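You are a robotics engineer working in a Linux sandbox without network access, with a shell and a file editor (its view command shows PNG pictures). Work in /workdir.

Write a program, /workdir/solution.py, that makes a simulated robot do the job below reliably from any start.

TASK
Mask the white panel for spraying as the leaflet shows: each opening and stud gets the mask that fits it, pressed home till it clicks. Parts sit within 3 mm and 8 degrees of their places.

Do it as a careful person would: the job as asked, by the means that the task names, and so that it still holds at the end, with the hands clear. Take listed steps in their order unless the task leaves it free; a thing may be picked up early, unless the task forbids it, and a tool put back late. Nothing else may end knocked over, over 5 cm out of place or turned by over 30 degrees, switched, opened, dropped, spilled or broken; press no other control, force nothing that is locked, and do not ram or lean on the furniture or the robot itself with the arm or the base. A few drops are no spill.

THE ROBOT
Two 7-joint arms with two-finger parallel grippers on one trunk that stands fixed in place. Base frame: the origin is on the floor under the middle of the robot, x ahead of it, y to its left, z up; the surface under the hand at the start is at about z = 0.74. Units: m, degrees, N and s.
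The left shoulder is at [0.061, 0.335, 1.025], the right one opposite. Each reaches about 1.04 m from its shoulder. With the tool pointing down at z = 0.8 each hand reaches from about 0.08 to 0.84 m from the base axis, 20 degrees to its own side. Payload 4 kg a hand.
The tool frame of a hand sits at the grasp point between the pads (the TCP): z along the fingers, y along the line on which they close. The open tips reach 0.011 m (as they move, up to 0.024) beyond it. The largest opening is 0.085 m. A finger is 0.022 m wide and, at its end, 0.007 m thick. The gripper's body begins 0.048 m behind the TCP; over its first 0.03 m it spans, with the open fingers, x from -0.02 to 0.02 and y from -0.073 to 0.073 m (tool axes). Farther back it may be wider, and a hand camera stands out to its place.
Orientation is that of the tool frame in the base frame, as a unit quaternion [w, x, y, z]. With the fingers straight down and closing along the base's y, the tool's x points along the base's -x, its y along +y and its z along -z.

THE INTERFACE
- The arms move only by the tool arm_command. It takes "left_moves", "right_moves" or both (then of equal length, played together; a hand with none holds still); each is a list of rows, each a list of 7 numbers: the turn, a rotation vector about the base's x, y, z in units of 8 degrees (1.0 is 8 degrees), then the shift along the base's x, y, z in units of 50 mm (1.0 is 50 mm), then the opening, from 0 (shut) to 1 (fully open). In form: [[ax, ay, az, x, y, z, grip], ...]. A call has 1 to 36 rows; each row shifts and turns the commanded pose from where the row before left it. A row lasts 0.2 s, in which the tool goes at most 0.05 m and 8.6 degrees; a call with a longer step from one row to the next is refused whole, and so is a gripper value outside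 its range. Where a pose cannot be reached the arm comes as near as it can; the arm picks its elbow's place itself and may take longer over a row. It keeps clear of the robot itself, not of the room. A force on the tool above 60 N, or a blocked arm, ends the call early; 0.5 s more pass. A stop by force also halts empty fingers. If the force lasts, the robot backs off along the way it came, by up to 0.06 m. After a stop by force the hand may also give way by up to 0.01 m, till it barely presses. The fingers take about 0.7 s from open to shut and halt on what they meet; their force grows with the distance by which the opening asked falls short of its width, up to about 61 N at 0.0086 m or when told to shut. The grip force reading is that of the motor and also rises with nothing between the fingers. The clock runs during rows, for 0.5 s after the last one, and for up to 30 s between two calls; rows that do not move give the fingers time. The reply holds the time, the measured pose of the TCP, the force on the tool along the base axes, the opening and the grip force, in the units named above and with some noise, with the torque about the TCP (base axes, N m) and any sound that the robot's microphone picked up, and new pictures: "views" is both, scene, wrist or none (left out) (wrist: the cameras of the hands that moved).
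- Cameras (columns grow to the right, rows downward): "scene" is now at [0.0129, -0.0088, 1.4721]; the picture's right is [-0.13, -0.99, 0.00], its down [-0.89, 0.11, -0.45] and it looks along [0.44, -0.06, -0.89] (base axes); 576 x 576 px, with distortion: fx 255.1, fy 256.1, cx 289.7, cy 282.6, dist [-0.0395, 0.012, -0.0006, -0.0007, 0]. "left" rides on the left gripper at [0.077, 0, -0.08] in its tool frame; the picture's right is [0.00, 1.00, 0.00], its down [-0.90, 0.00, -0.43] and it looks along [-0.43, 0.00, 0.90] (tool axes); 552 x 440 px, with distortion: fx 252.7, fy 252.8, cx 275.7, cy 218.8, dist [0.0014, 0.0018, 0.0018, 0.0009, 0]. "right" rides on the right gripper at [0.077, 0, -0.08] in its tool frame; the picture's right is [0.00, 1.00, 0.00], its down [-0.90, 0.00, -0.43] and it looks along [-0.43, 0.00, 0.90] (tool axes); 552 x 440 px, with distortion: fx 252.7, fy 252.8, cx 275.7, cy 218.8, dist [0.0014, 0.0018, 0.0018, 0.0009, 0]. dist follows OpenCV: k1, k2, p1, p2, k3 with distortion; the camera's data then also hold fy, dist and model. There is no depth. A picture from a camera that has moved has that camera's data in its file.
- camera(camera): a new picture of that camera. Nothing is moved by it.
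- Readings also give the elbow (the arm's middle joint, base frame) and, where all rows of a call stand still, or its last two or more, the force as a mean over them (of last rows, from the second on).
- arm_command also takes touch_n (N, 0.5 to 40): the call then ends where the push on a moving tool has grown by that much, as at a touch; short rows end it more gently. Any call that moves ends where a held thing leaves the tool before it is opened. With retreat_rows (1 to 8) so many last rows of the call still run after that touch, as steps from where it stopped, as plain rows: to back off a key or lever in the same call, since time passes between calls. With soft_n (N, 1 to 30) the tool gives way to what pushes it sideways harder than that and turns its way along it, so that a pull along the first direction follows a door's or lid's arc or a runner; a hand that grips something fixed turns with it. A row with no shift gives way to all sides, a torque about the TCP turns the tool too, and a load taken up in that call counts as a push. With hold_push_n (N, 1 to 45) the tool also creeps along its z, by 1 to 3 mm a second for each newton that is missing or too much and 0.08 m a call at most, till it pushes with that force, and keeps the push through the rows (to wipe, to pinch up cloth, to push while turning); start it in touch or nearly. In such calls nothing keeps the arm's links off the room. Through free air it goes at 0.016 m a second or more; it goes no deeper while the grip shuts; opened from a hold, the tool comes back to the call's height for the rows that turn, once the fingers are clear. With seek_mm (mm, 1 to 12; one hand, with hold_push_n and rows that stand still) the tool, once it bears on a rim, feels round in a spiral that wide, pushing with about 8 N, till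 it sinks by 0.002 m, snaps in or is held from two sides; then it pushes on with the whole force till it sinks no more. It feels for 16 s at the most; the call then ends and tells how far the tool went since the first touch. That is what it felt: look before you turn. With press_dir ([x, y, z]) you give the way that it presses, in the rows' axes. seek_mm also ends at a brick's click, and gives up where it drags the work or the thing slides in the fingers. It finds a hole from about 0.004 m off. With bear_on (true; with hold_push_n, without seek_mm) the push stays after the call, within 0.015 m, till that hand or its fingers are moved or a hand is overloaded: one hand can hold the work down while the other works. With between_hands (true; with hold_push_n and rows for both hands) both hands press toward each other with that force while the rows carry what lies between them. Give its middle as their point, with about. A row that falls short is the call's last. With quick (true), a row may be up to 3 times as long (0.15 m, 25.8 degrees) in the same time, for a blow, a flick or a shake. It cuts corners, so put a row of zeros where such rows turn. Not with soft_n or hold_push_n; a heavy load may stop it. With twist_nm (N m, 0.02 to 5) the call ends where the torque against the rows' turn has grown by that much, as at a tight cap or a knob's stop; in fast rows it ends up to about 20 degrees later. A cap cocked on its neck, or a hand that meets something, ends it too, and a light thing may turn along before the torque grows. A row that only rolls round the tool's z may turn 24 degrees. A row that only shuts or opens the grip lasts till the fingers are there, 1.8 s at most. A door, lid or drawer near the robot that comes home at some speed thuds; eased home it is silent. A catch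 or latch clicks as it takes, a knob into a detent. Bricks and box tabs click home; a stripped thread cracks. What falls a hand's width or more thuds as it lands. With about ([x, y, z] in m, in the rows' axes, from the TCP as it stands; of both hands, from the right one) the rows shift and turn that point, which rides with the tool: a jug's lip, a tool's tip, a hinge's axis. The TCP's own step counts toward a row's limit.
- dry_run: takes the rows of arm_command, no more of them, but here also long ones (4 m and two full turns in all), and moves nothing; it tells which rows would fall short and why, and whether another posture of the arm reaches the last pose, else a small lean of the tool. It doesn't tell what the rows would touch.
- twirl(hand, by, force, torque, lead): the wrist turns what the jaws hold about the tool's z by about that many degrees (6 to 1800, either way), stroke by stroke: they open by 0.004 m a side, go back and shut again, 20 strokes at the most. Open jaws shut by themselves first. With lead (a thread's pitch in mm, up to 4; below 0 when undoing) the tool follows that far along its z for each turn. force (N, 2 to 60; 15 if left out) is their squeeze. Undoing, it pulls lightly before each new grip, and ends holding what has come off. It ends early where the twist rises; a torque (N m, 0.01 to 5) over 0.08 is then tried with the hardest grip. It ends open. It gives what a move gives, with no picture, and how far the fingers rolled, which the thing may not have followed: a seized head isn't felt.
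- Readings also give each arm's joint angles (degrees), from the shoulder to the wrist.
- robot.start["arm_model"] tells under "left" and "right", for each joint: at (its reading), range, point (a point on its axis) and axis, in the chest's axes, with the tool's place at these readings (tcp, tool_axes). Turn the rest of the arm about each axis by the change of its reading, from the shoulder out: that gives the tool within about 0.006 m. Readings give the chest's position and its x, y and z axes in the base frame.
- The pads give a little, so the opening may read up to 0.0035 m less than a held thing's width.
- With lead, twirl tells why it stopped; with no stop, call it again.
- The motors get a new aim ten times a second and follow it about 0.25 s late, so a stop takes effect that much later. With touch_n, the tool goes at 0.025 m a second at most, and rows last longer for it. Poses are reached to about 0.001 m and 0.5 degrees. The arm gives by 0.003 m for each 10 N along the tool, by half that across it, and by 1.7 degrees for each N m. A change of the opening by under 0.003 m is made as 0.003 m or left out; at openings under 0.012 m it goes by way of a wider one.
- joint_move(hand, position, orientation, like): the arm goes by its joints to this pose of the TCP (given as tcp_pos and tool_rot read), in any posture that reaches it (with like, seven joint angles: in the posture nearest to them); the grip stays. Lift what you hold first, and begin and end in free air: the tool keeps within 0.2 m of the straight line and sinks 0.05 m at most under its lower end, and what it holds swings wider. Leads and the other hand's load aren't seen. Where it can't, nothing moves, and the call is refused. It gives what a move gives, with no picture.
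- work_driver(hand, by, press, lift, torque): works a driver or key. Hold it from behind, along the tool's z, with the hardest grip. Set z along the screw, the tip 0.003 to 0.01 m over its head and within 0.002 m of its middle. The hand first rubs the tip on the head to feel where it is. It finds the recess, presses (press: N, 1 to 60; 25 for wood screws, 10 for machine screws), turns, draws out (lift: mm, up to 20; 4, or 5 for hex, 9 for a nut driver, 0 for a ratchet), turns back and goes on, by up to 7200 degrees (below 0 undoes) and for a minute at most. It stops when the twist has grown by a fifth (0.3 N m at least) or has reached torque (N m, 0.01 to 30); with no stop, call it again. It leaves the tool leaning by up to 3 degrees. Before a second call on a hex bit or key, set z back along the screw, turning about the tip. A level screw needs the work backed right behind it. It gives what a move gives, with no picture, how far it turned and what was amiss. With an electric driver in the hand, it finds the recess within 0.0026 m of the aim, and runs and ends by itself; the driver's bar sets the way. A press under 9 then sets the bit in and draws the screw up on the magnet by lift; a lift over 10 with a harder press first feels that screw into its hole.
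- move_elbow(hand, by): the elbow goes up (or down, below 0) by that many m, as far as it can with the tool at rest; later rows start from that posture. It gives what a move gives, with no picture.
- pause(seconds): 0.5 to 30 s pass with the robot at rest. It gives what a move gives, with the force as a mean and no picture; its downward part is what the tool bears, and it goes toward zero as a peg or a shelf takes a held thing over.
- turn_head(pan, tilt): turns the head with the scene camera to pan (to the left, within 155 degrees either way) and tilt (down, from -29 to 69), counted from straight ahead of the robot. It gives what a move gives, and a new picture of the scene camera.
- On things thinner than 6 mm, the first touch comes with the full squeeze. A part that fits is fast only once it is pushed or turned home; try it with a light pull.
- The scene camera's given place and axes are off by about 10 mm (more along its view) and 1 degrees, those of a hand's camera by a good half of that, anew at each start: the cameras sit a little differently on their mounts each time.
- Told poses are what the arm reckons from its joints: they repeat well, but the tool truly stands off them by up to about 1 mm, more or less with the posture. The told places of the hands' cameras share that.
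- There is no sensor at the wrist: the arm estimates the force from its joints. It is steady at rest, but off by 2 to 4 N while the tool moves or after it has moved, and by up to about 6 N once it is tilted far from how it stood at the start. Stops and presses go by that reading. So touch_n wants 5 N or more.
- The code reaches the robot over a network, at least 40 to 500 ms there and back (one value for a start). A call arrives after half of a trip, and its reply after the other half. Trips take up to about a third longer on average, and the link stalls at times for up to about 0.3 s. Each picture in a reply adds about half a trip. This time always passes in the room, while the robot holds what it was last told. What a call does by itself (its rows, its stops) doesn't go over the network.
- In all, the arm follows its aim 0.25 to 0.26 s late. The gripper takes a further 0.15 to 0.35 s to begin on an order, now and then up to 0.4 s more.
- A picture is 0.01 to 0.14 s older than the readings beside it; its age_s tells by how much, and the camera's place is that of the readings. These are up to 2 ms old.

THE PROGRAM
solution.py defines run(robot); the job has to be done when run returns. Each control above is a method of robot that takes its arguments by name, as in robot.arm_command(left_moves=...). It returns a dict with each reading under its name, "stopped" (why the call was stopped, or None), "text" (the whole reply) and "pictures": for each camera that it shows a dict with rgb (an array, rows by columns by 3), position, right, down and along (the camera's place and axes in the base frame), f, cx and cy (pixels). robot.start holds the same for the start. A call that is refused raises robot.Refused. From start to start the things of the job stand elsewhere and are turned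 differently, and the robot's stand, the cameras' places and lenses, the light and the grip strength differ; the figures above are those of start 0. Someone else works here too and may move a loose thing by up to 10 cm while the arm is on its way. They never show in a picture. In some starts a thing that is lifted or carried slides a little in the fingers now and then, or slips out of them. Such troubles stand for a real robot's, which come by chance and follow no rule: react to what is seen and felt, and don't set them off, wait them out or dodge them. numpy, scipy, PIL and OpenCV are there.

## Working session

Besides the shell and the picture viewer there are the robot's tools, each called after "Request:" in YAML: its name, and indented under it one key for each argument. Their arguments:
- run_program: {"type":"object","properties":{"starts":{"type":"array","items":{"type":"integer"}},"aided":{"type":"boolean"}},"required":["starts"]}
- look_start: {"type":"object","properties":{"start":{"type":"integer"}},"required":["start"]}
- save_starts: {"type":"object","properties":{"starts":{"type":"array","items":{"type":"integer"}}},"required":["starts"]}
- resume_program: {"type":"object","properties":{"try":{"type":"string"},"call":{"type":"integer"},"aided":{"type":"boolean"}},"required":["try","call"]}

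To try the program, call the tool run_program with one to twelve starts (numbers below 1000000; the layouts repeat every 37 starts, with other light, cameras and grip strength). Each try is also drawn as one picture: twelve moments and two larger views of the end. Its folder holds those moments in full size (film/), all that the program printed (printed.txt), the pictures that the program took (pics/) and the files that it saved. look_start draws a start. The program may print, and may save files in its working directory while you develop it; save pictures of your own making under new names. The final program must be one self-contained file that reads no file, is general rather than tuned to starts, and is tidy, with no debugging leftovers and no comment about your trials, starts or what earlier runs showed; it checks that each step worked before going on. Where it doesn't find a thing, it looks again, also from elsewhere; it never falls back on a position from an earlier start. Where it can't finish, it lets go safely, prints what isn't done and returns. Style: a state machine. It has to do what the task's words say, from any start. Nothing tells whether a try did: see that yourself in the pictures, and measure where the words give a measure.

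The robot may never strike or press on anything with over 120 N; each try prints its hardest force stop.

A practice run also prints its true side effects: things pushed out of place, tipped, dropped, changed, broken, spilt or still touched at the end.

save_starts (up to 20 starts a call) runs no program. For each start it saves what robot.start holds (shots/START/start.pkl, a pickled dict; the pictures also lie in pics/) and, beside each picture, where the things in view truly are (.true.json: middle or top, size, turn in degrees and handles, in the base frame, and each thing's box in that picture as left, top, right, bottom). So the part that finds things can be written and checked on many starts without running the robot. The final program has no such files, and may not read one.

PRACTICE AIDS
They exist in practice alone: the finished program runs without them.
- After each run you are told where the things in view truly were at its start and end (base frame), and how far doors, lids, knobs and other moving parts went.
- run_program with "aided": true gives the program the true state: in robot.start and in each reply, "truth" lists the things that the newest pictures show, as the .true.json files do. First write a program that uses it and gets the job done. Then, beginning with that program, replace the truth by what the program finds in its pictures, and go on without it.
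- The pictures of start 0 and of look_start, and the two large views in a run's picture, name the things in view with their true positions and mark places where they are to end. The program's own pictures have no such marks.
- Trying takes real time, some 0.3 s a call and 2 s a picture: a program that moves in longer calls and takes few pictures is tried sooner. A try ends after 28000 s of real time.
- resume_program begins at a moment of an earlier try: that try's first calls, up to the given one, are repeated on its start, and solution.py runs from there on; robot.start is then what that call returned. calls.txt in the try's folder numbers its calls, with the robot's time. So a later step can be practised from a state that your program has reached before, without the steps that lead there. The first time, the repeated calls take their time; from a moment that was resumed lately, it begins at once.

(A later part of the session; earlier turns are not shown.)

```bash
cd /workdir; cat src/f_fit.py src/g_bench.py
```

```text
# ---------------------------------------------------------------- fitting a mask to its silhouettes

def matte(rgb, mask, coloured):
    """The share of each pixel that a mask covers, by unmixing the colours on both sides of its border."""
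    def nearby(region):
        weight = region.astype(np.float32)
        total = cv2.GaussianBlur(weight, (0, 0), 1.2)[..., None]
        return cv2.GaussianBlur(rgb * weight[..., None], (0, 0), 1.2) / (total + 1e-9), total[..., 0] > 0.01

    core, halo = grown(mask, -1), grown(mask, 2)
    (fore, has_fore), (back, has_back) = nearby(core), nearby(~halo)
    contrast = fore - back
    probe = contrast - 0.7 * coloured * contrast.mean(2, keepdims=True)
    share = ((rgb - back) * probe).sum(2) / ((contrast * probe).sum(2) + 1e-6)
    return np.where(halo & ~core & has_fore & has_back, np.clip(share, 0, 1), mask).astype(np.float32)


def crossings(share, known):
    """Where the share passes one half between known pixels, with the directions in which it falls."""
    fall = -np.stack(np.gradient(cv2.GaussianBlur(share, (0, 0), 1))[::-1], -1)
    points, normals = [np.zeros((0, 2))], [np.zeros((0, 2))]
    for dx, dy in ((1, 0), (0, 1)):
        here, there = np.s_[:share.shape[0] - dy, :share.shape[1] - dx], np.s_[dy:, dx:]
        a, b = share[here], share[there]
        rows, cols = np.nonzero(((a > 0.5) != (b > 0.5)) & known[here] & known[there])
        u = (0.5 - a[rows, cols]) / (b[rows, cols] - a[rows, cols])
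        points.append(np.column_stack([cols + u * dx, rows + u * dy]))
        normals.append(fall[rows, cols] + fall[rows + dy, cols + dx])
    normals = np.vstack(normals)
    return np.vstack(points), normals / (np.linalg.norm(normals, axis=1, keepdims=True) + 1e-9)


class Sighting:
    """What one view shows of a kind's colour around a place: its region, its contour, and what is hidden.

    Other masks of that colour count as hiding it, and so does the trough's rim if the mask may be sunken there.
    """

    def __init__(self, view, kind, place, radius, bench, others, sunken):
        self.view, self.kind, self.ground = view, kind, bench.support if sunken else bench.ground
        ball = view.project(place + radius * np.vstack([view.camera[:3, :2].T, -view.camera[:3, :2].T]))
        self.corner = np.clip(ball.min(0) - 3, 0, view.size).astype(int)
        x1, y1 = np.clip(ball.max(0) + 4, 0, view.size).astype(int)
        window = np.s_[self.corner[1]:y1, self.corner[0]:x1]
        colour = view.shows(kind.colour)[window]
        self.distance = norm(place - view.eye)
        self.scale = view.focal[0] / max((place - view.eye) @ view.camera[:3, 2], 0.02)
        self.usable = min(colour.shape) > 8 and angle(place - view.eye, view.camera[:3, 2]) < 60
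        if not self.usable:
            return
        pixels = np.indices(colour.shape)[::-1].reshape(2, -1).T + self.corner
        rays = view.rays(pixels)
        fixed = view.to_solids(rays, bench.fixtures, place, radius)
        hidden = fixed < self.distance + 3 * MM
        hidden &= view.eye[2] + fixed * rays[:, 2] > bench.ground.at(place) + 3 * MM
        hidden |= view.to_solids(rays, view.grippers, place, radius) < self.distance + (1 if kind is WINDOW else 0.012)
        if kind is WINDOW:
            hidden |= np.isfinite(view.to_solids(rays, bench.dark_holes(), place, radius))
        hidden = (hidden | ~view.inside(pixels, 1)).reshape(colour.shape)
        if sunken:
            beyond = view.to_solids(rays, [(bench.foot, TROUGH[None])], place, radius)
            hidden |= (np.isfinite(beyond) & (beyond > fixed + MM)).reshape(colour.shape)
        for other in KINDS[1:]:
            if other.colour != kind.colour:
                hidden |= grown(grown(view.shows(other.colour)[window], -1), 1)
        for mask in others:
            hidden |= self.render(mask.pose, mask.kind, colour.shape) > 0.5
        self.known = ~grown(hidden, 1)
        colour = binary_fill_holes(grown(grown(colour, -1), 2) & colour)
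        self.share = matte((view.rgb[window] / view.hand.white).astype(np.float32), colour, kind is not WINDOW)
        points, self.normals = crossings(self.share, grown(self.known, -1))
        self.contour = view.flatten(points + self.corner) if len(points) else points

    def in_sight(self, points):
        pixels = self.view.project(points) - self.corner
        return map_coordinates(self.known, [pixels[..., 1], pixels[..., 0]], order=0)

    def above_ground(self, T, piece):
        """A piece's corners, with those that are sunk in a hole brought up to its rim."""
        points = carry(T, piece)
        points[:, 2] = np.maximum(points[:, 2], self.ground.at(points, -3))
        return points

    def render(self, T, kind, shape, slip=0):
        image = np.zeros(np.multiply(shape, 3), np.uint8)
        for piece in kind.pieces:
            uv = (self.view.project(self.above_ground(T, piece)) + slip - self.corner) * 3 + 1
            cv2.fillConvexPoly(image, cv2.convexHull(np.round(uv * 4).astype(np.int32)), 255, shift=2)
        return cv2.resize(image, shape[::-1], interpolation=cv2.INTER_AREA) / 255

    def compare(self, T, slip):
        """Areas (m²) of the silhouette at T: in sight, lacking the colour, and with the colour just outside it."""
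        model = self.render(T, self.kind, self.share.shape, slip)
        band = grown(model > 0.5, max(2, int(round(3 * MM * self.scale)))) & self.known
        miss = (model - self.share)[band]
        return np.array([model[band].sum(), miss[miss > 0].sum(), -miss[miss < 0].sum()]) / self.scale ** 2

    def equations(self, T, slip):
        """The contour's distances (pixels) from the silhouette, and their slopes by shift, turn and slip."""
        camera, q = self.view.camera, self.contour - slip / self.view.focal
        best, i = np.full(len(q), np.inf), np.arange(len(q))
        normals, touch = np.zeros((len(q), 2)), np.zeros((len(q), 3))
        for piece in self.kind.pieces:
            points = carry(inverse(camera), self.above_ground(T, piece))
            flat = points[:, :2] / points[:, 2:]
            a = cv2.convexHull(flat.astype(np.float32), returnPoints=False)[:, 0]
            b = np.roll(a, -1)
            edge = flat[b] - flat[a]
            length = np.hypot(*edge.T) + 1e-12
            n = edge[:, ::-1] * (1, -1) / length[:, None]
            outside = q @ n.T - (flat[a] * n).sum(1)
            k = outside.argmax(1)
            nearer = outside[i, k] < best
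            u = np.clip(((q - flat[a[k]]) * edge[k]).sum(1) / length[k] ** 2, 0, 1)[:, None]
            best[nearer], normals[nearer] = outside[i, k][nearer], n[k][nearer]
            touch[nearer] = ((1 - u) * points[a[k]] + u * points[b[k]])[nearer]
        focal = self.view.focal[0]
        pull = np.column_stack([normals, -(normals * q).sum(1)]) * focal / touch[:, 2:] @ camera[:3, :3].T
        lever = carry(camera, touch) - carry(T, self.kind.middle)
        agree = (normals * self.normals).sum(1) > 0.2
        return best[agree] * focal, np.hstack([pull, np.cross(lever, pull), normals])[agree]


def spread(frame, shifts, degrees):
    """The weights of a guess that is good to so many m along, and degrees about, the axes of a frame."""
    weights = np.zeros((6, 6))
    weights[:3, :3] = frame @ np.diag(np.broadcast_to(shifts, 3) ** -2.0) @ frame.T
    weights[3:, 3:] = frame @ np.diag(np.radians(np.broadcast_to(degrees, 3)) ** -2.0) @ frame.T
    return weights


LOOSE = spread(np.eye(3), 15 * MM, 40)
LYING_FLAT = spread(np.eye(3), 15 * MM, (0.1, 0.1, 40))


def resting(kind, T, floor):
    """How far the mask floats over the floor, and how that changes by shift and turn."""
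    points = carry(T, kind.outline)
    gaps = points[:, 2] - floor(points)
    share = np.exp((gaps.min() - gaps) / (0.4 * MM))
    lever = share @ points / share.sum() - carry(T, kind.middle)
    return gaps.min(), np.concatenate([Z, np.cross(lever, Z)])


def align(kind, T, sightings, floor=None, weights=LOOSE, reaches=(4, 4, 3, 2, 1.5, 1, 0.7, 0.5, 0.5)):
    """Moves a guessed pose until the silhouettes lie on the contours; points beyond reach (mm) count little.

    Each picture may slip as far as its camera's place is in doubt. The score is 1 for an exact match.
    """
    guess, slips = Mask(kind, T), np.zeros((len(sightings), 2))
    for reach in reaches:
        middle = carry(T, kind.middle)
        H, g = np.zeros((6 + slips.size,) * 2), np.zeros(6 + slips.size)
        H[:6, :6] = weights
        g[:6] = -weights @ np.concatenate([middle - guess.middle, rotvec(T[:3, :3] @ guess.pose[:3, :3].T)])
        if floor:
            height, slope = resting(kind, T, floor)
            w = 1 / ((0.2 * MM) ** 2 + (0.1 * height) ** 2)
            H[:6, :6] += w * np.outer(slope, slope)
            g[:6] -= w * height * slope
        for i, sighting in enumerate(sightings):
            r, J = sighting.equations(T, slips[i])
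            w = 0.3 / (1 + (r / max(0.7, reach * MM * sighting.scale)) ** 2) ** 2
            own, firmness = [6 + 2 * i, 7 + 2 * i], (sighting.view.doubt * sighting.scale) ** -2
            unknowns = list(range(6)) + own
            H[np.ix_(unknowns, unknowns)] += J.T @ (J * w[:, None])
            g[unknowns] += J.T @ (w * r)
            H[own, own] += firmness
            g[own] -= firmness * slips[i]
        step = np.linalg.solve(H, g)
        R = spin(step[3:6]) @ T[:3, :3]
        T, slips = pose(R, middle + step[:3] - R @ kind.middle), slips + step[6:].reshape(-1, 2)
    seen, lacking, beside = sum((s.compare(T, slip) for s, slip in zip(sightings, slips)), np.zeros(3))
    strain = sum((norm(slip) / s.scale / (s.view.doubt + MM)) ** 2 for s, slip in zip(sightings, slips))
    if seen < 40 * MM ** 2:
        return Mask(kind, T, 0)
    afloat = min(0.1, abs(resting(kind, T, floor)[0]) / 0.05) if floor else 0
    return Mask(kind, T, 1 - (lacking + beside) / seen - 0.02 * strain / len(sightings) - afloat)


def attitudes(kind):
    """Orientations from which any of the mask's can be reached by aligning, each with a bonus if it is a usual one."""
    rolls, yaws = ((0,), (0,)) if kind.round else ((90, 0), range(0, 180, 20))
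    upright = [(0.1 * (tilt == 0), turn(Z, yaw) @ turn(Y, tilt)) for tilt in (0, 180) for yaw in yaws]
    return upright + [(0.1 * (tilt == 95 and roll == rolls[0]), turn(Z, yaw) @ turn(Y, tilt) @ turn(Z, roll))
                      for tilt in (45, 95, 135) for roll in rolls for yaw in range(0, 360, 20)]


def search(kind, place, floor, sightings):
    """The best fitting mask near a place, in whatever attitude."""
    cell, half, ground = 2 * MM, 2 * kind.radius, place[2] - 7 * MM
    ticks, corner = np.arange(0, 2 * half, cell), np.array([place[0] - half, place[1] - half, ground - half / 2])
    voxels = corner + np.stack(np.meshgrid(ticks, ticks, ticks, indexing='ij'), -1)
    votes = np.zeros(voxels.shape[:3] + (2,))
    for sighting in sightings:
        uv = (sighting.view.project(voxels) - sighting.corner).astype(np.float32).reshape(len(ticks), -1, 2)
        layers = np.dstack([sighting.share * sighting.known, sighting.known]).astype(np.float32)
        votes += cv2.remap(layers, uv, None, cv2.INTER_LINEAR).reshape(votes.shape)
    height = voxels[..., 2] - ground
    hull = ((votes[..., 0] + 0.25) / (votes[..., 1] + 0.5)) ** 2 * (height > -11 * MM)
    near = np.linalg.norm(voxels[..., :2] - place[:2], axis=-1) < 0.8 * kind.radius
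    near &= (np.indices(hull.shape).sum(0) % 2 == 0) & (height > 3 * MM) & (height < 25 * MM)
    middles = voxels[near][np.argsort(-hull[near])[:300]]
    body = 0.9 * (kind.outline[::(len(kind.outline) // 50) | 1] - kind.middle)
    seeds = []
    for bonus, R in attitudes(kind):
        index = np.round((middles[:, None] + body @ R.T - corner) / cell).astype(int).clip(0, len(ticks) - 1)
        filled = hull[index[..., 0], index[..., 1], index[..., 2]].mean(1)
        seeds.append((filled.max() + bonus, R, middles[filled.argmax()]))
    seeds.sort(key=lambda seed: -seed[0])

    def tried(R, middle, flat, **options):
        R = kind.laid_flat(R) if flat else R
        T = pose(R, middle - R @ kind.middle)
        T = shifted(T, -Z * np.clip(resting(kind, T, floor)[0], -8 * MM, 8 * MM))
        mask = align(kind, T, sightings, floor, LYING_FLAT if flat else LOOSE, **options)
        mask.flat = flat
        return mask

    def best_of(masks):
        return max(masks, key=lambda mask: mask.score + 0.02 * mask.flat)

    fits = []
    for _, R, middle in seeds[:30]:
        fits.append(tried(R, middle, False, reaches=(4, 4, 3, 2, 1.5)))
        if len(fits) >= 6 and not 0.55 < best_of(fits).score < 0.86:
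            break
    best = best_of(fits)
    twists = [np.eye(3), turn(X, 180)] + [turn(axis, 90) for axis in (X, Y, -X, -Y, Z) if not kind.round]
    return best_of([tried(best.pose[:3, :3] @ twist, best.middle, flat) for twist in twists for flat in (False, True)])


def roughness(view, cap):
    """How much the shade of a cap's top face departs from an even slope; a bore there makes it high."""
    spots = level_grid(np.arange(-1, 1.01, 0.125), np.arange(-1, 1.01, 0.125), 1).reshape(-1, 3)
    spots = spots[np.hypot(spots[:, 0], spots[:, 1]) <= 1]
    facing = CAP.squared(cap.pose, np.cross(cap.axis, view.eye - cap.middle))
    image = cv2.GaussianBlur(view.rgb[..., :2].mean(2).astype(np.float32), (0, 0), 0.5)
    shade = np.log(view.sample(image, carry(facing, spots * (3.5 * MM, 4.2 * MM, CAP.top))[None])[0] + 8)
    return float((shade - spots @ np.linalg.lstsq(spots, shade, rcond=None)[0]).std())


def hollowness(cap, sightings):
    """Above 0 if the views show a cap's bore at its foot and its taper at its top, below 0 for the reverse."""
    turned = Mask(CAP, cap.pose)
    turned.turn_over()
    evidence = 0
    for sighting in sightings:
        weight, facing = min(1, sighting.scale * MM / 1.4) ** 4, cap.axis @ unit(sighting.view.eye - cap.middle)
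        ways = [align(CAP, way.pose, [sighting], None, spread(np.eye(3), 3 * MM, (0.1, 0.1, 3)), (2, 1, 0.5, 0.5))
                for way in (cap, turned)]
        if sighting.in_sight(carry(cap.pose, CAP.outline)).mean() > 0.9:
            evidence += weight * np.clip((ways[0].score - ways[1].score) / 0.01, -1, 1)
        near = ways[int(facing < 0)]
        if abs(facing) > 0.35 and sighting.in_sight(carry(near.pose, CAP.outline[-12:])).mean() > 0.7:
            evidence -= weight * np.sign(facing) * np.clip((roughness(sighting.view, near) - 0.052) / 0.02, -1, 1.5)
    return evidence


# ---------------------------------------------------------------- the bench and what lies on it

# In mm from the middle of the panel's foot: plate, panel, clamps, racks, rack pegs, the neighbour's nozzle stand.
FIXTURES = np.array([(-75, -130, 0, 75, 130, 12), (-65, -110, 12, 65, 110, 42),
                     (-14, 111, 12, 14, 128, 30), (-14, -128, 12, 14, -111, 30),
                     (-125, 170, 0, 75, 280, 14), (-125, -280, 0, 75, -170, 14),
                     (-62, -227, 14, -58, -223, 24), (-97, -191, 14, -93, -187, 24),
                     (-97, -263, 14, -93, -259, 24), (5, -510, 0, 45, -412, 40)]).reshape(-1, 2, 3) * MM
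POCKETS = ((45, 225, 15, 29), (-5, 197, 6, 13), (-5, 253, 6, 13), (45, -225, 12, 12), (-5, -199, 7, 7),
           (-5, -251, 7, 7), (-52, 199, 4, 4), (-52, 251, 4, 4), (-97, 199, 4, 4), (-97, 251, 4, 4))
# The rack's pocket for the window mask, which is wide enough for a small mask to lie in.
TROUGH = np.array([(30, 196, 3), (60, 254, 14)]) * MM
LEAFLET_HALF, LEAFLET_DEPTH, LEAFLET_HEIGHT, LEAFLET_SLOPE = 0.21, 0.195, 0.265, 1.75
NEIGHBOURS_LEAFLETS = ((0.11, -0.62), (0.11, 0.76))
TABLE_FRONT, WALL = -0.21, 0.31
MAP_CORNER, MAP_SHAPE = np.array([0.1, -0.9]), (1100, 1800)
LEAST_SCORE = 0.68


class Relief:
    """A map of heights with cells of 1 mm, and its versions with the obstacles widened."""

    def __init__(self, heights=None):
        self.heights = np.full(MAP_SHAPE, TABLE_Z, np.float32) if heights is None else heights.copy()
        self.widened = {}

    def add(self, points, cut=False):
        """Raises the map (or cuts it down) to the points' greatest height, all over their convex footprint."""
        cells = (points[:, :2] - MAP_CORNER) / MM
        low = np.clip(cells.min(0).astype(int), 0, MAP_SHAPE)
        patch = self.heights[low[0]:max(0, int(cells[:, 0].max()) + 2), low[1]:max(0, int(cells[:, 1].max()) + 2)]
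        if patch.size:
            hull = cv2.convexHull(np.round(cells - low)[:, ::-1].astype(np.int32))
            drawn = cv2.fillConvexPoly(patch.copy(), hull, float(points[:, 2].max()))
            patch[:] = drawn if cut else np.maximum(patch, drawn)

    def add_box(self, frame, box, cut=False):
        self.add(carry(frame, list(itertools.product(*np.transpose(box)))), cut)

    def add_leaflet(self, frame):
        for x in np.arange(0, LEAFLET_DEPTH, 2 * MM):
            top = min(LEAFLET_HEIGHT, LEAFLET_SLOPE * (x + 2 * MM))
            self.add_box(frame, [(x, -LEAFLET_HALF, 0), (x + 2 * MM, LEAFLET_HALF, top)])

    def at(self, points, widen=0):
        """The greatest height within so many mm of each point; the least, if they are negative."""
        if widen not in self.widened:
            shape = cv2.MORPH_ELLIPSE if widen < 6 else cv2.MORPH_RECT
            disc = cv2.getStructuringElement(shape, (2 * abs(widen) + 1,) * 2)
            self.widened[widen] = (cv2.dilate if widen > 0 else cv2.erode)(self.heights, disc)
        cells = np.round((np.asarray(points)[..., :2] - MAP_CORNER) / MM).astype(int)
        return self.widened[widen][cells[..., 0].clip(0, MAP_SHAPE[0] - 1), cells[..., 1].clip(0, MAP_SHAPE[1] - 1)]

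    def room(self, points, widen):
        """How far the lowest of the points stays above the map."""
        return float((points[..., 2] - self.at(points, widen)).min())


class Bench:
    """The work place as far as it is known: the panel, its surroundings, and the masks."""

    def __init__(self):
        self.loose, self.seated, self.studs, self.clutter = [], {}, [], []
        self.panel = self.foot = self.fixtures = self.leaflets = self.ground = self.support = None
        self.fixed = Relief(Relief().heights + 0.12)
        self.relief_key = self.last_relief = None

    def set_up(self, panel, leaflet=None):
        """Draws the fixed things; while the leaflet's place is unknown, it may be anywhere behind the panel."""
        self.panel, self.foot = panel, shifted(panel, Z * (TABLE_Z - PANEL_TOP))
        self.fixtures = [(self.foot, FIXTURES)]
        self.studs = [Mask(STUD, panel @ place) for place in STUD.places]
        self.ground = Relief()
        for box in FIXTURES[[0, 1, 4, 5]]:
            self.ground.add_box(self.foot, box)
        self.support = Relief(self.ground.heights)
        for x, y, hx, hy in POCKETS:
            self.support.add_box(self.foot, np.array([(x - hx, y - hy, 3), (x + hx, y + hy, 3)]) * MM, cut=True)
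        self.fixed = Relief()
        for box in list(FIXTURES) + [[(WALL, -1.5, 0), (1, 1.5, 0.6)]]:
            self.fixed.add_box(self.foot, box)
        guesses = [(0.085, -0.09), (0.085, 0.09)] if leaflet is None else []
        self.leaflets = [self.foot @ flat_pose(x, y, 0, 0) for x, y in list(NEIGHBOURS_LEAFLETS) + guesses]
        self.leaflets += [] if leaflet is None else [leaflet]
        for frame in self.leaflets:
            self.fixed.add_leaflet(frame)
        if leaflet is not None:
            sheet = np.array([[(0, -LEAFLET_HALF, -3 * MM), (0.306, LEAFLET_HALF, 0)]])
            self.fixtures.append((leaflet @ pose(spin(-Y * np.arctan(LEAFLET_SLOPE))), sheet))
        self.relief_key = None

    def point(self, x, y, z=0):
        return carry(self.foot, (x, y, z))

    def place(self, kind, index):
        return self.panel @ kind.places[index]

    def free_places(self, kind):
        return [index for index in range(len(kind.places)) if (kind, index) not in self.seated]

    def in_trough(self, place):
        return box_distance(carry(inverse(self.foot), [place]), TROUGH[None]) < 9 * MM

    def dark_holes(self):
        holes = [(x, y, r, r) for x, y, r in ROUND_HOLES] + list(SQUARE_HOLES[len(self.seated) > 0:])
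        return [(self.panel, np.array([[(x - a, y - b, -1), (x + a, y + b, 0)] for x, y, a, b in holes]) * MM)]

    def register(self, view, held=()):
        """Corrects a view's camera by the panel and the racks; returns how many of their marks agree."""
        solids = [(mask.pose, mask.kind.boxes + [[-1.5 * MM], [1.5 * MM]]) for mask in self.things() + list(held)]
        return register(view, self.panel, BENCH_MARKS, 2 * ARM_SLACK, (4, 2, 1.5), solids)[0]

    def floor(self, points):
        """What each point may rest on; one that seems to lie deep in a wall is taken to be beside it."""
        near = self.support.at(points, -2)
        return np.where(points[:, 2] > near - 3 * MM, near, self.support.at(points, -6))

    def things(self):
        return self.studs + list(self.seated.values()) + self.loose

    def relief(self, without=()):
        masks = [mask for mask in self.things() if mask not in without]
        key = [mask.pose.tobytes() for mask in masks] + [len(self.clutter)]
        if key != self.relief_key:
            self.relief_key, self.last_relief = key, Relief(self.fixed.heights)
            for mask in masks:
                for piece in mask.kind.pieces:
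                    self.last_relief.add(carry(mask.pose, piece))
            for points in self.clutter:
                self.last_relief.add(points)
        return self.last_relief

    def headroom(self, points):
        """The room that a moving hand has beyond its safety margin."""
        return self.relief().room(points, 15) - 15 * MM

    def votes(self, views, colour, points):
        """For each point, how many views show the colour there and how many have it in sight."""
        hits, sights = np.zeros((2, len(points)))
        for view in views:
            pixels, lines = view.project(points), points - view.eye
            distances = np.linalg.norm(lines, axis=1)
            open_to_view = view.inside(pixels, 1) & (lines @ view.camera[:3, 2] > 0.5 * distances)
            cover = view.to_solids(lines / distances[:, None], self.fixtures + view.grippers, points[0], 2)
            open_to_view &= cover > distances
            sights += open_to_view
            hits += open_to_view & (map_coordinates(view.shows(colour), pixels.T[::-1], order=0) > 0)
        return hits, sights

    def find_leaflet(self, views):
        """The leaflet's front edge: behind it no view shows the bare table."""
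        xs, ys = np.arange(0.04, 0.26, 2 * MM), np.arange(-0.38, 0.35, 2 * MM)
        grid = carry(self.foot, level_grid(xs, ys, 0))
        free = np.max([view.sample(view.shows('table').astype(np.float32), grid) for view in views], axis=0)
        best = (-np.inf, None)
        for yaw in np.radians(np.arange(-10, 10.1, 0.5)):
            local = level_grid(np.arange(-0.036, 0.11, 2 * MM), np.arange(-0.24, 0.241, 2 * MM), 0) @ spin(Z * yaw)
            beyond = np.maximum(-local[..., 0], abs(local[..., 1]) - LEAFLET_HALF)
            template = np.clip(beyond / MM, -1, 1) * (abs(beyond) < 12 * MM) * (local[..., 0] < 0.08)
            scores = cv2.matchTemplate(2 * free - 1, template.astype(np.float32), cv2.TM_CCORR)
            _, score, _, (col, row) = cv2.minMaxLoc(scores)
            if score / abs(template).sum() > best[0]:
                best = (score / abs(template).sum(), self.foot @ flat_pose(xs[row] + 0.036, ys[col] + 0.24, 0, yaw))
        return best[1] if best[0] > 0.4 else None

    def sightings(self, views, kind, place, radius, mask=None):
        """The best sightings of a place, with all known masks but this one left out of them."""
        others = [other for other in self.things() if other is not mask and other.kind.colour == kind.colour
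                  and norm(other.middle - place) < 0.15]
        sunken = kind is not WINDOW and self.in_trough(place) and (mask is None or mask.flat)
        found = []
        for view in sorted(views, key=lambda view: norm(view.eye - place)):
            if len(found) < 5 and view.inside(view.project(place), 3):
                sighting = Sighting(view, kind, place, radius, self, others, sunken)
                found += [sighting] if sighting.usable and len(sighting.contour) >= 15 else []
        return found

    def patches(self, views, kind):
        """Groups of points, just above the ground, where most views that see them show the kind's colour."""
        cell = 2 * MM
        grid = carry(self.foot, level_grid(np.arange(TABLE_FRONT, WALL - 0.02, cell), np.arange(-0.56, 0.53, cell), 0))
        grid[..., 2] = self.ground.at(grid) + 7 * MM
        maybe = np.max([view.sample(view.shows(kind.colour).astype(np.uint8), grid) for view in views], axis=0) > 0
        maybe &= self.fixed.at(grid) < grid[..., 2] + 6 * MM
        if maybe.any():
            hits, sights = self.votes(views, kind.colour, grid[maybe])
            maybe[maybe] = (hits >= 0.6 * sights) & (hits >= 2)
        count, labels = cv2.connectedComponents(grown(grown(maybe, -1), 1).astype(np.uint8))
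        return [grid[labels == label] for label in range(1, count)]

    def find_masks(self, views):
        """Finds the loose masks anew; other things of their colours become clutter."""
        self.loose, self.clutter = [], []
        for kind in KINDS:
            for points in self.patches(views, kind):
                self.explain(views, kind, points)
            found = sorted((mask for mask in self.loose if mask.kind is kind), key=lambda mask: -mask.score)
            for mask in found[len(self.free_places(kind)):]:
                self.loose.remove(mask)
                self.clutter.append(carry(mask.pose, kind.outline))

    def explain(self, views, kind, points):
        """Fits masks to a patch of colour until little of it is left."""
        for _ in range(4):
            points = self.unexplained(points, kind)
            if len(points) < (175 if kind is WINDOW else 15):
                return
            middle = points[np.linalg.norm(points - points.mean(0), axis=1).argmin()]
            sightings = self.sightings(views, kind, middle, 2 * kind.radius)
            plausible = len(sightings) > 1 and len(points) < 250 * (kind.radius / 0.018) ** 2
            mask = search(kind, middle, self.floor, sightings) if plausible else None
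            if mask is None or mask.score < LEAST_SCORE:
                if middle[2] < PANEL_TOP:
                    self.clutter.append(points + Z * min(0.03, 0.002 * np.sqrt(len(points))))
                return
            if kind is CAP:
                mask.hollow = hollowness(mask, sightings)
                if mask.hollow < 0:
                    mask.turn_over()
            self.loose.append(mask)

    def unexplained(self, points, kind):
        for mask in self.things():
            if mask.kind.colour == kind.colour and len(points):
                outline = carry(mask.pose, mask.kind.outline)[:, :2] / MM
                hull = cv2.convexHull(outline.astype(np.float32))
                points = points[[cv2.pointPolygonTest(hull, (x, y), True) < -3 for x, y in points[:, :2] / MM]]
        return points
```

```bash
cd /workdir; cat src/h_rig.py; cat runs/054_start386/log.txt | head -90
```

```text
# ---------------------------------------------------------------- commanding the arms

RELEASE = 8 * MM
FEELING_PUSH, PUSHES, DABS = 8, (22, 34, 45), 12


class Setback(Exception):
    """A step didn't work; the job goes on by recovering from it."""


class Rig:
    """Both arms behind the robot's interface: plays tracks of poses and finds safe routes."""

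    def __init__(self, robot, bench):
        self.robot, self.bench = robot, bench
        self.hands = (Hand('left', robot.start), Hand('right', robot.start))
        self.clicked, self.stopped = False, None

    def other(self, hand):
        return self.hands[hand is self.hands[0]]

    def look(self, hand):
        return View(self.robot.camera(camera=hand.name)['pictures'][hand.name], hand, self.hands)

    def play(self, tracks, **options):
        """Moves hands along their tracks and lets them come to rest."""
        rows = {hand: self.rows(hand, track) for hand, track in tracks.items()}
        length = max(map(len, rows.values())) + 2
        for first in range(0, length, 36):
            moves = {hand.name + '_moves': [(own[i] if i < len(own) else [0.0] * 6) + [hand.grip / FULL_OPENING]
                                            for i in range(first, min(first + 36, length))]
                     for hand, own in rows.items()}
            self.read(self.robot.arm_command(**moves, **options))
            if self.stopped or any(hand.stuck for hand in self.hands):
                return

    def read(self, reply):
        for hand in self.hands:
            hand.read(reply)
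            hand.stuck = hand.name + ' hand out of reach' in reply['text']
        sounds = ' '.join(text for text in reply['text'].splitlines() if text.startswith('heard'))
        self.clicked |= 'snap' in sounds or 'click' in sounds
        self.stopped = reply['stopped']

    @staticmethod
    def rows(hand, track):
        steps = [hand.pose]
        for T in track:
            steps += line(steps[-1], T, 0.049)
        return [(np.degrees(rotvec(B[:3, :3] @ A[:3, :3].T)) / 8).tolist() + ((B - A)[:3, 3] / 0.05).tolist()
                for A, B in zip(steps, steps[1:])]

    def set_grip(self, hand, opening):
        hand.grip = float(min(opening, FULL_OPENING))
        self.play({hand: []})

    def glide(self, hand, goal, stride=0.02, **options):
        """Goes straight to the goal; False if the move was stopped."""
        self.play({hand: line(hand.pose, goal, stride)}, **options)
        return not self.stopped

    def settle(self, hand, goal):
        """Goes straight to the goal and takes out what the arm falls short by."""
        for _ in range(3):
            if not self.glide(hand, goal):
                raise Setback(self.stopped)
            distance, degrees = gap(hand.pose, goal)
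            if distance < 0.35 * MM and degrees < 0.5:
                break

    def feel_in(self, hand, goal):
        """Slides the open fingers round something; backs out again if they meet anything on the way."""
        self.settle(hand, backed(goal, 35 * MM))
        if not self.glide(hand, goal, 5 * MM, touch_n=7):
            if gap(hand.pose, goal)[0] > 2.5 * MM:
                self.glide(hand, backed(hand.pose, 40 * MM))
                raise Setback('the fingers met something on their way in')
            self.glide(hand, backed(hand.pose, 4 * MM))

    def let_go(self, hand, way_out):
        self.set_grip(hand, hand.opening + RELEASE + MM)
        hand.load = None
        self.glide(hand, shifted(hand.pose, way_out))

    def push(self, hand, force, way=-Z, **options):
        self.play({hand: [hand.pose] * 7}, hold_push_n=force, press_dir=way.tolist(), **options)

    def dab_round(self, hand, home, rim):
        """Tries the likeliest spots round a tool pose, away from those that missed, till the tool sinks below rim."""
        def bell(centre, width):
            return np.exp(-((spots - centre)[:, :2] ** 2).sum(1) / (2 * width ** 2))

        spots = level_grid(*[np.linspace(-3, 3, 25) * MM] * 2, 0).reshape(-1, 3)
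        odds, aim = bell(0, 1.5 * MM), 0
        for _ in range(DABS):
            miss = (hand.pose - home)[:3, 3]
            if miss[2] <= rim or self.clicked:
                return
            odds *= (1 - 0.8 * bell(miss, 0.8 * MM)) * (1 - 0.5 * bell(aim, 0.6 * MM))
            aim = spots[odds.argmax()]
            self.glide(hand, shifted(hand.pose, 3 * MM * Z))
            self.settle(hand, shifted(home, aim + Z * (rim + 6 * MM)))
            self.push(hand, FEELING_PUSH)

    def press_down(self, hand, home, rim, dab=False):
        """Presses towards a tool pose, ever harder until a click, then eases off.

        While the tool is more than rim above that pose, it only feels round for the way in: by sliding, or by dabs.
        Returns whether it clicked, and whether it found the way in.
        """
        def entered():
            offset = (hand.pose - home)[:3, 3]
            return offset[2] <= rim and norm(offset[:2]) < 6 * MM

        def under_way():
            return not self.clicked and entered() and hand.pose[2, 3] > home[2, 3] - 6 * MM

        # An arm that bears down gives way outwards, so it is sent a little inwards.
        way = unit(0.2 * unit((hand.shoulder - home[:3, 3]) * (1, 1, 0)) - Z)
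        self.clicked = False
        self.push(hand, FEELING_PUSH)
        if dab:
            self.dab_round(hand, home, rim)
        elif not self.clicked and not entered():
            self.push(hand, FEELING_PUSH, seek_mm=4)
        if under_way() and hand.grip > 0:
            self.set_grip(hand, 0)
        for force in PUSHES:
            if under_way():
                self.push(hand, force, way)
        if under_way():
            self.glide(hand, shifted(hand.pose, 2.5 * MM * way))
        outcome = self.clicked, self.clicked or entered()
        self.push(hand, 3, way)
        return outcome

    @staticmethod
    def apart(hand, A, other, B):
        """The room between two hands with their tools at A and B."""
        if other.load is not None:
            hand, A, other, B = other, B, hand, A
        return box_distance(carry(inverse(B) @ A, hand.skin()), hand_boxes(max(other.grip, other.opening)))

    def routes(self, hand, goal):
        """Tracks to the goal, the most direct first; near the bench they only go straight up and down."""
        skin = hand.skin()
        start, end = (shifted(T, Z * max(0, -self.bench.headroom(carry(T, skin)))) for T in (hand.pose, goal))
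        rise = line(hand.pose, start, 0.025) if start[2, 3] > hand.pose[2, 3] else []
        descent = line(end, goal, 0.025) if end[2, 3] > goal[2, 3] else []
        lifts = (0, 0.025, 0.05, 0.09, 0.15, 0.22)
        for aside, lifts in ((0, (None,) + lifts), (0.14 * hand.side * Y, lifts), (-0.12 * X, lifts), (0, lifts[4:])):
            for lift in lifts:
                height = max(start[2, 3], end[2, 3]) + (lift or 0)
                a, b = (T if lift is None else shifted(T, Z * (height - T[2, 3])) for T in (start, end))
                track = self.track_through(hand, [start, a, shifted(a, aside), shifted(b, aside), b, end])
                halves = [(A + B) / 2 for A, B in zip([start] + track, track)]
                if track and all(self.bench.headroom(carry(T, skin)) > -3 * MM for T in track + halves):
                    yield rise + track + descent
                    break

    @staticmethod
    def track_through(hand, stops):
        """A track through six stops that turns the way round which the wrist can follow; empty if there is none."""
        for winding in (0, 1, -1):
            track = [hand.pulled_in(T) for i, (A, B) in enumerate(zip(stops, stops[1:]))
                     if i == 2 or not np.allclose(A, B) for T in blend(A, B, winding * (i == 2))]
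            rolls = np.array([hand.joints] + [hand.posture(T) for T in track])[:, [4, 6]].sum(1)
            if abs(rolls[0] + ((np.diff(rolls) + 180) % 360 - 180).sum() - rolls[-1]) < 90:
                least = np.minimum(hand.leeway(stops[0]) - 2, (0,) * 7 + (9,))
                return track if all((hand.leeway(T) > least).all() for T in track) else []
        return []

    def clear_together(self, tracks):
        """Whether the hands keep apart when these tracks are played at once."""
        a, b = self.hands
        tracks = [[hand.pose] + tracks.get(hand, []) for hand in self.hands]
        least = min(0.035, *(0.8 * self.apart(a, tracks[0][i], b, tracks[1][i]) for i in (0, -1)))
        for i in range(max(map(len, tracks))):
            A, B = (track[min(i, len(track) - 1)] for track in tracks)
            if self.apart(a, A, b, B) <= least:
                return False
        return True

    def timed(self, goals):
        """Tracks to the goals, played at once or one after the other, on which the hands keep apart."""
        for count in (1, 4):
            choices = [list(itertools.islice(self.routes(hand, goal), count)) for hand, goal in goals.items()]
            for choice in itertools.product(*choices):
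                tracks = dict(zip(goals, choice))
                timings = [{**tracks, second: [second.pose] * int(share * len(tracks[first])) + tracks[second]}
                           for share in (0.5, 1) for first, second in itertools.permutations(tracks, 2)]
                for timing in filter(self.clear_together, [tracks] + timings):
                    return timing
        return None

    def travel(self, goals):
        """Takes hands to their goals; if there is no direct way, then by way of their parks."""
        for detour in [{}] + [{hand: hand.park} for hand in sorted(goals, key=lambda hand: hand.load is not None)]:
            for hand in goals:
                self.lift_elbow(hand)
                if hand.contorted() or hand in detour and not any(self.routes(hand, hand.park)):
                    self.straighten(hand)
            aside = detour and self.timed(detour)
            if aside:
                self.play(aside)
            tracks = None if aside and self.stopped else self.timed(goals)
            if tracks:
                self.play(tracks)
            if (aside or tracks) and self.stopped:
                raise Setback(self.stopped)
            misses = np.array([gap(hand.pose, goal) for hand, goal in goals.items()])
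            if tracks and (misses < (0.012, 6)).all():
                return
        raise Setback('no clear way for the arms')

    def lift_elbow(self, hand):
        if hand.shoulder[2] + hand.links(hand.pose)[0][2] - hand.elbow[2] > 0.04:
            self.read(self.robot.move_elbow(hand=hand.name, by=0.4))

    def straighten(self, hand):
        """Takes a hand up into free air and gives its arm the usual posture back."""
        self.glide(hand, shifted(hand.pose, (-0.05, 0, max(0.02, 0.96 - hand.pose[2, 3]))), 0.04)
        self.glide(hand, shifted(hand.pose, (0.24, 0.09 * hand.side, 0.27) - hand.stretch(hand.pose)), 0.04)
        self.lift_elbow(hand)
        roll, _, twist = hand.joints[4:]
        self.play({hand: hand.bending((roll, 35, twist))})
        self.play({hand: hand.bending((0, 50, np.clip(roll + twist, -120, 120)))})
        x, y, z, w = Rotation.from_matrix(hand.park[:3, :3]).as_quat().tolist()
        with suppress(self.robot.Refused):
            self.read(self.robot.joint_move(hand=hand.name, position=hand.park[:3, 3].tolist(),
                                            orientation=[w, x, y, z], like=hand.posture(hand.park).tolist()))
[0 0s] LOCATE 
    found b0.93 p0.91 p0.90 g0.94 b0.90 b0.88 y0.89 y0.89 y0.76 r0.86 r0.89 r0.87 r0.85 panel [725.8   0.3]
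[19 24s] PICK black [-169  140   15] tilt 0 left cost 2.0 lean 20 pitch 20 w 31 gap 4.0 
    reg 161 [ 1.6  0.3  0.7 -0.3  1.4 -2.6]
    fit 0.92 d [ 0.7 -2.8 -0. ] 0.0deg 
[27 53s] SEAT left open 30.7 pitch 20
    reg 264 [ 0.3  0.3  0.2 -1.2  1.4  0.6]
    reg 315 [-0.6 -0.2  0.8 -0.5 -1.9  1.4]
    fit 0.91 d [-3.5 -1.7  2.7] 0.4deg 
    stopped: stopped in row 9 (left hand): it sank and bears again, or is held from two sides; the commanded pose is now the measured one
    press 8:9.8[-1.1,0.0] 7(-4,2) o32.0 | S8:5.0[-3.8,-3.1] 1(4,-1) o32.0 | 3:5.1[-3.9,-3.0] 1(5,-1) o32.0
seat: the window mask didn't go in
[40 85s] RECOVER left open 32.0 pitch 20
[43 92s] SEAT left open 32.0 pitch 20
    reg 252 [ 0.1  0.   0.2 -0.8  1.2 -0.4]
    reg 264 [-0.3  0.4  1.   1.7 -3.1  1.3]
    fit 0.90 d [-1.1  0.2  1.6] 0.1deg 
    stopped: stopped in row 9 (left hand): it sank and bears again, or is held from two sides; the commanded pose is now the measured one
    press 8:11.4[0.5,-0.6] 0(-0,-0) o32.0 | S8:6.2[-4.2,-3.0] -6(0,-1) o32.0 | 3:6.1[-4.0,-3.0] -5(0,-1) o32.0
seat: the window mask didn't go in
[56 118s] RECOVER left open 32.0 pitch 20
[58 120s] SET_DOWN left open 32.0 pitch 20
    stopped: stopped in row 7 (left hand): the force on the tool changed by as much as was asked; the commanded pose now lies on the row's line, as far along as th
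[62 132s] PICK black [-121   20   19] tilt 56 right cost 2.6 lean 4 pitch 60 w 63 gap 4.0 
    UNFLIP left [145.   3. 172. 122. -46.  27.  62.]
    JOINT_MOVE left
    reg 159 [-1.  -0.3  0.  -1.8 -1.4  0. ]
    fit 0.39 d [ 7.4 -2.  -0. ] 0.5deg 
pick: the window mask is not where it was
[69 165s] RECOVER 
[71 168s] SURVEY 
    found b0.93 p0.91 p0.91 g0.94 b0.91 b0.88 y0.89 y0.89 y0.80 r0.87 r0.89 r0.87 r0.87 panel [725.8   0.3]
[90 196s] PICK black [-96  18  15] tilt 0 left cost 2.0 lean 20 pitch 20 w 31 gap 4.0 
    reg 230 [-0.1  0.1  0.1 -0.5  1.2 -0.5]
    fit 0.88 d [1.3 0.1 0.1] 0.0deg 
[98 220s] SEAT left open 30.7 pitch 20
    reg 263 [ 0.2  0.3  0.2 -1.   1.  -0. ]
    reg 256 [-0.8 -0.1  0.4 -1.1  0.2  1.3]
    fit 0.93 d [-1.9 -1.1  1.3] 0.8deg 
    press 8:2.6[-0.3,-1.0] 7(-4,-0) o32.0 | 22:1.4[-1.1,-1.1] 22(-7,3) o32.0* | 3:1.5[-0.9,-1.1] 2(-4,0) o32.0*
    fit 0.90 d [ 0.3  0.4 -0.5] 0.9deg 
[115 254s] PICK purple [-169   49    7] tilt 96 right cost 2.3 lean 4 pitch 100 w 31 gap 4.0 
    reg 56 [-1.   0.2 -0.1  0.6 -0.6  0.4]
    fit 0.93 d [-0.3 -0.1  0. ] 0.7deg 
[123 273s] HAND_OVER right open 30.1 pitch 100
    fit 0.83 d [-0.   1.   0.8] 0.6deg 
    fit 0.83 d [-0.   0.8  0.8] 0.8deg 
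[132 291s] SEAT left open 22.4 pitch 10
    reg 238 [ 0.   0.1  0.1 -1.7  2.1  0.1]
    reg 248 [-0.3  0.2  0.6  0.5 -0.8  2. ]
    fit 0.96 d [ 1.1  0.9 -1.3] 2.6deg 
    text: the left tool went since the first touch: [-0.0015, 0.0011, -0.0002]
    press 8:5.1[0.5,-0.2] 8(-4,1) o23.2 | S8:4.7[-0.9,0.8] 7(-2,-3) o23.2 | 3:4.8[-0.8,0.8] 3(-1,-4) o23.2
seat: the slot mask didn't go in
[146 333s] RECOVER left open 23.2 pitch 7
[148 336s] SEAT left open 23.2 pitch 7
    reg 248 [-0.1  0.  -0.1 -1.6  2.   0.2]
    reg 277 [-0.5  0.1  0.6 -0.2 -2.8  1.5]
    fit 0.96 d [ 0.8 -0.1 -4. ] 0.9deg 
    press 8:1.0[0.4,-0.4] 8(-2,1) o23.2 | 22:0.7[0.3,-0.3] 24(-5,2) o23.2 | 34:-1.0[-0.3,0.0] 36(-8,4) o23.2* | 3:-1.0[0.2,-0.1] 4(-2,2) o23.2*
    fit 0.94 d [ 0.2  0.3 -0.2] 0.7deg 
[163 369s] PICK purple [-81 144   7] tilt 96 left cost 3.0 lean 10 pitch 106 w 32 gap 4.0 MOVE 
    reg 152 [ 0.1 -1.8 -0.9 -1.8 -0.1 -1.8]
    fit 0.92 d [-0.2  0.3 -0. ] 1.0deg 
[173 396s] SET_DOWN left open 30.4 pitch 106
[177 404s] PICK purple [-130   29    7] tilt 96 left cost 2.3 lean 4 pitch 100 w 31 gap 4.0 
    reg 86 [ 1.5 -1.  -1.2  2.6  0.9 -0.9]
    fit 0.94 d [-0.6 -1.5 -0. ] 2.6deg 
[185 418s] HAND_OVER left open 30.1 pitch 100
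    fit 0.96 d [ 0.   0.6 -0.6] 1.4deg 
[195 435s] SEAT right open 22.4 pitch 10
    reg 233 [ 0.2  0.1  0.6 -0.5 -0.9  0.3]
    reg 271 [-0.1 -1.5  0.6 -1.   2.  -0.2]
    fit 0.96 d [-0.7 -0.9  0.2] 1.3deg 
    press 8:0.7[0.9,0.1] 8(-2,-1) o23.2 | 22:-0.6[0.3,-0.2] 24(-7,-3) o23.2* | 3:-0.6[0.5,-0.2] 4(-3,-1) o23.2*
    fit 0.96 d [ 0.2 -0.3 -0.2] 0.7deg 
[210 465s] PICK green [ -95 -117   17] tilt 0 right cost 1.4 lean 20 pitch 20 w 17 gap 4.0 
    reg 145 [-0.9  0.3  0.7 -2.5 -0.2  2. ]
    fit 0.95 d [-0.2  0.   0. ] 0.0deg 
[219 488s] SEAT right open 15.2 pitch 20
    reg 200 [-0.  -0.   0.1 -0.7 -0.5  0.1]
    reg 257 [-0.2 -1.9  0.2 -2.1  1.7 -1.2]
    fit 0.95 d [ 3.3 -1.4 -1. ] 0.8deg 
    press 8:0.5[0.5,-0.1] 9(-1,-1) o15.7 | 22:-0.2[0.4,-0.3] 24(-5,-3) o15.7 | 34:-1.1[0.6,-0.7] 37(-9,-4) o15.7* | 3:-1.0[1.1,-0.6] 4(-2,-1) o15.7*
    fit 0.96 d [ 0.1 -0.1 -0.3] 0.1deg 
[235 519s] PICK blue [-153 -328    9] tilt 100 right cost 1.4 lean 0 pitch 100 w 21 gap 4.0 
    reg 35 [-0.7  0.2 -0.1 -0.3 -2.9 -0.1]
    fit 0.93 d [-0.3 -0.3 -0. ] 0.8deg 
[244 539s] HAND_OVER right open 20.0 pitch 100
    fit 0.73 d [ 0.  -2.8 -1. ] 3.8deg 
```

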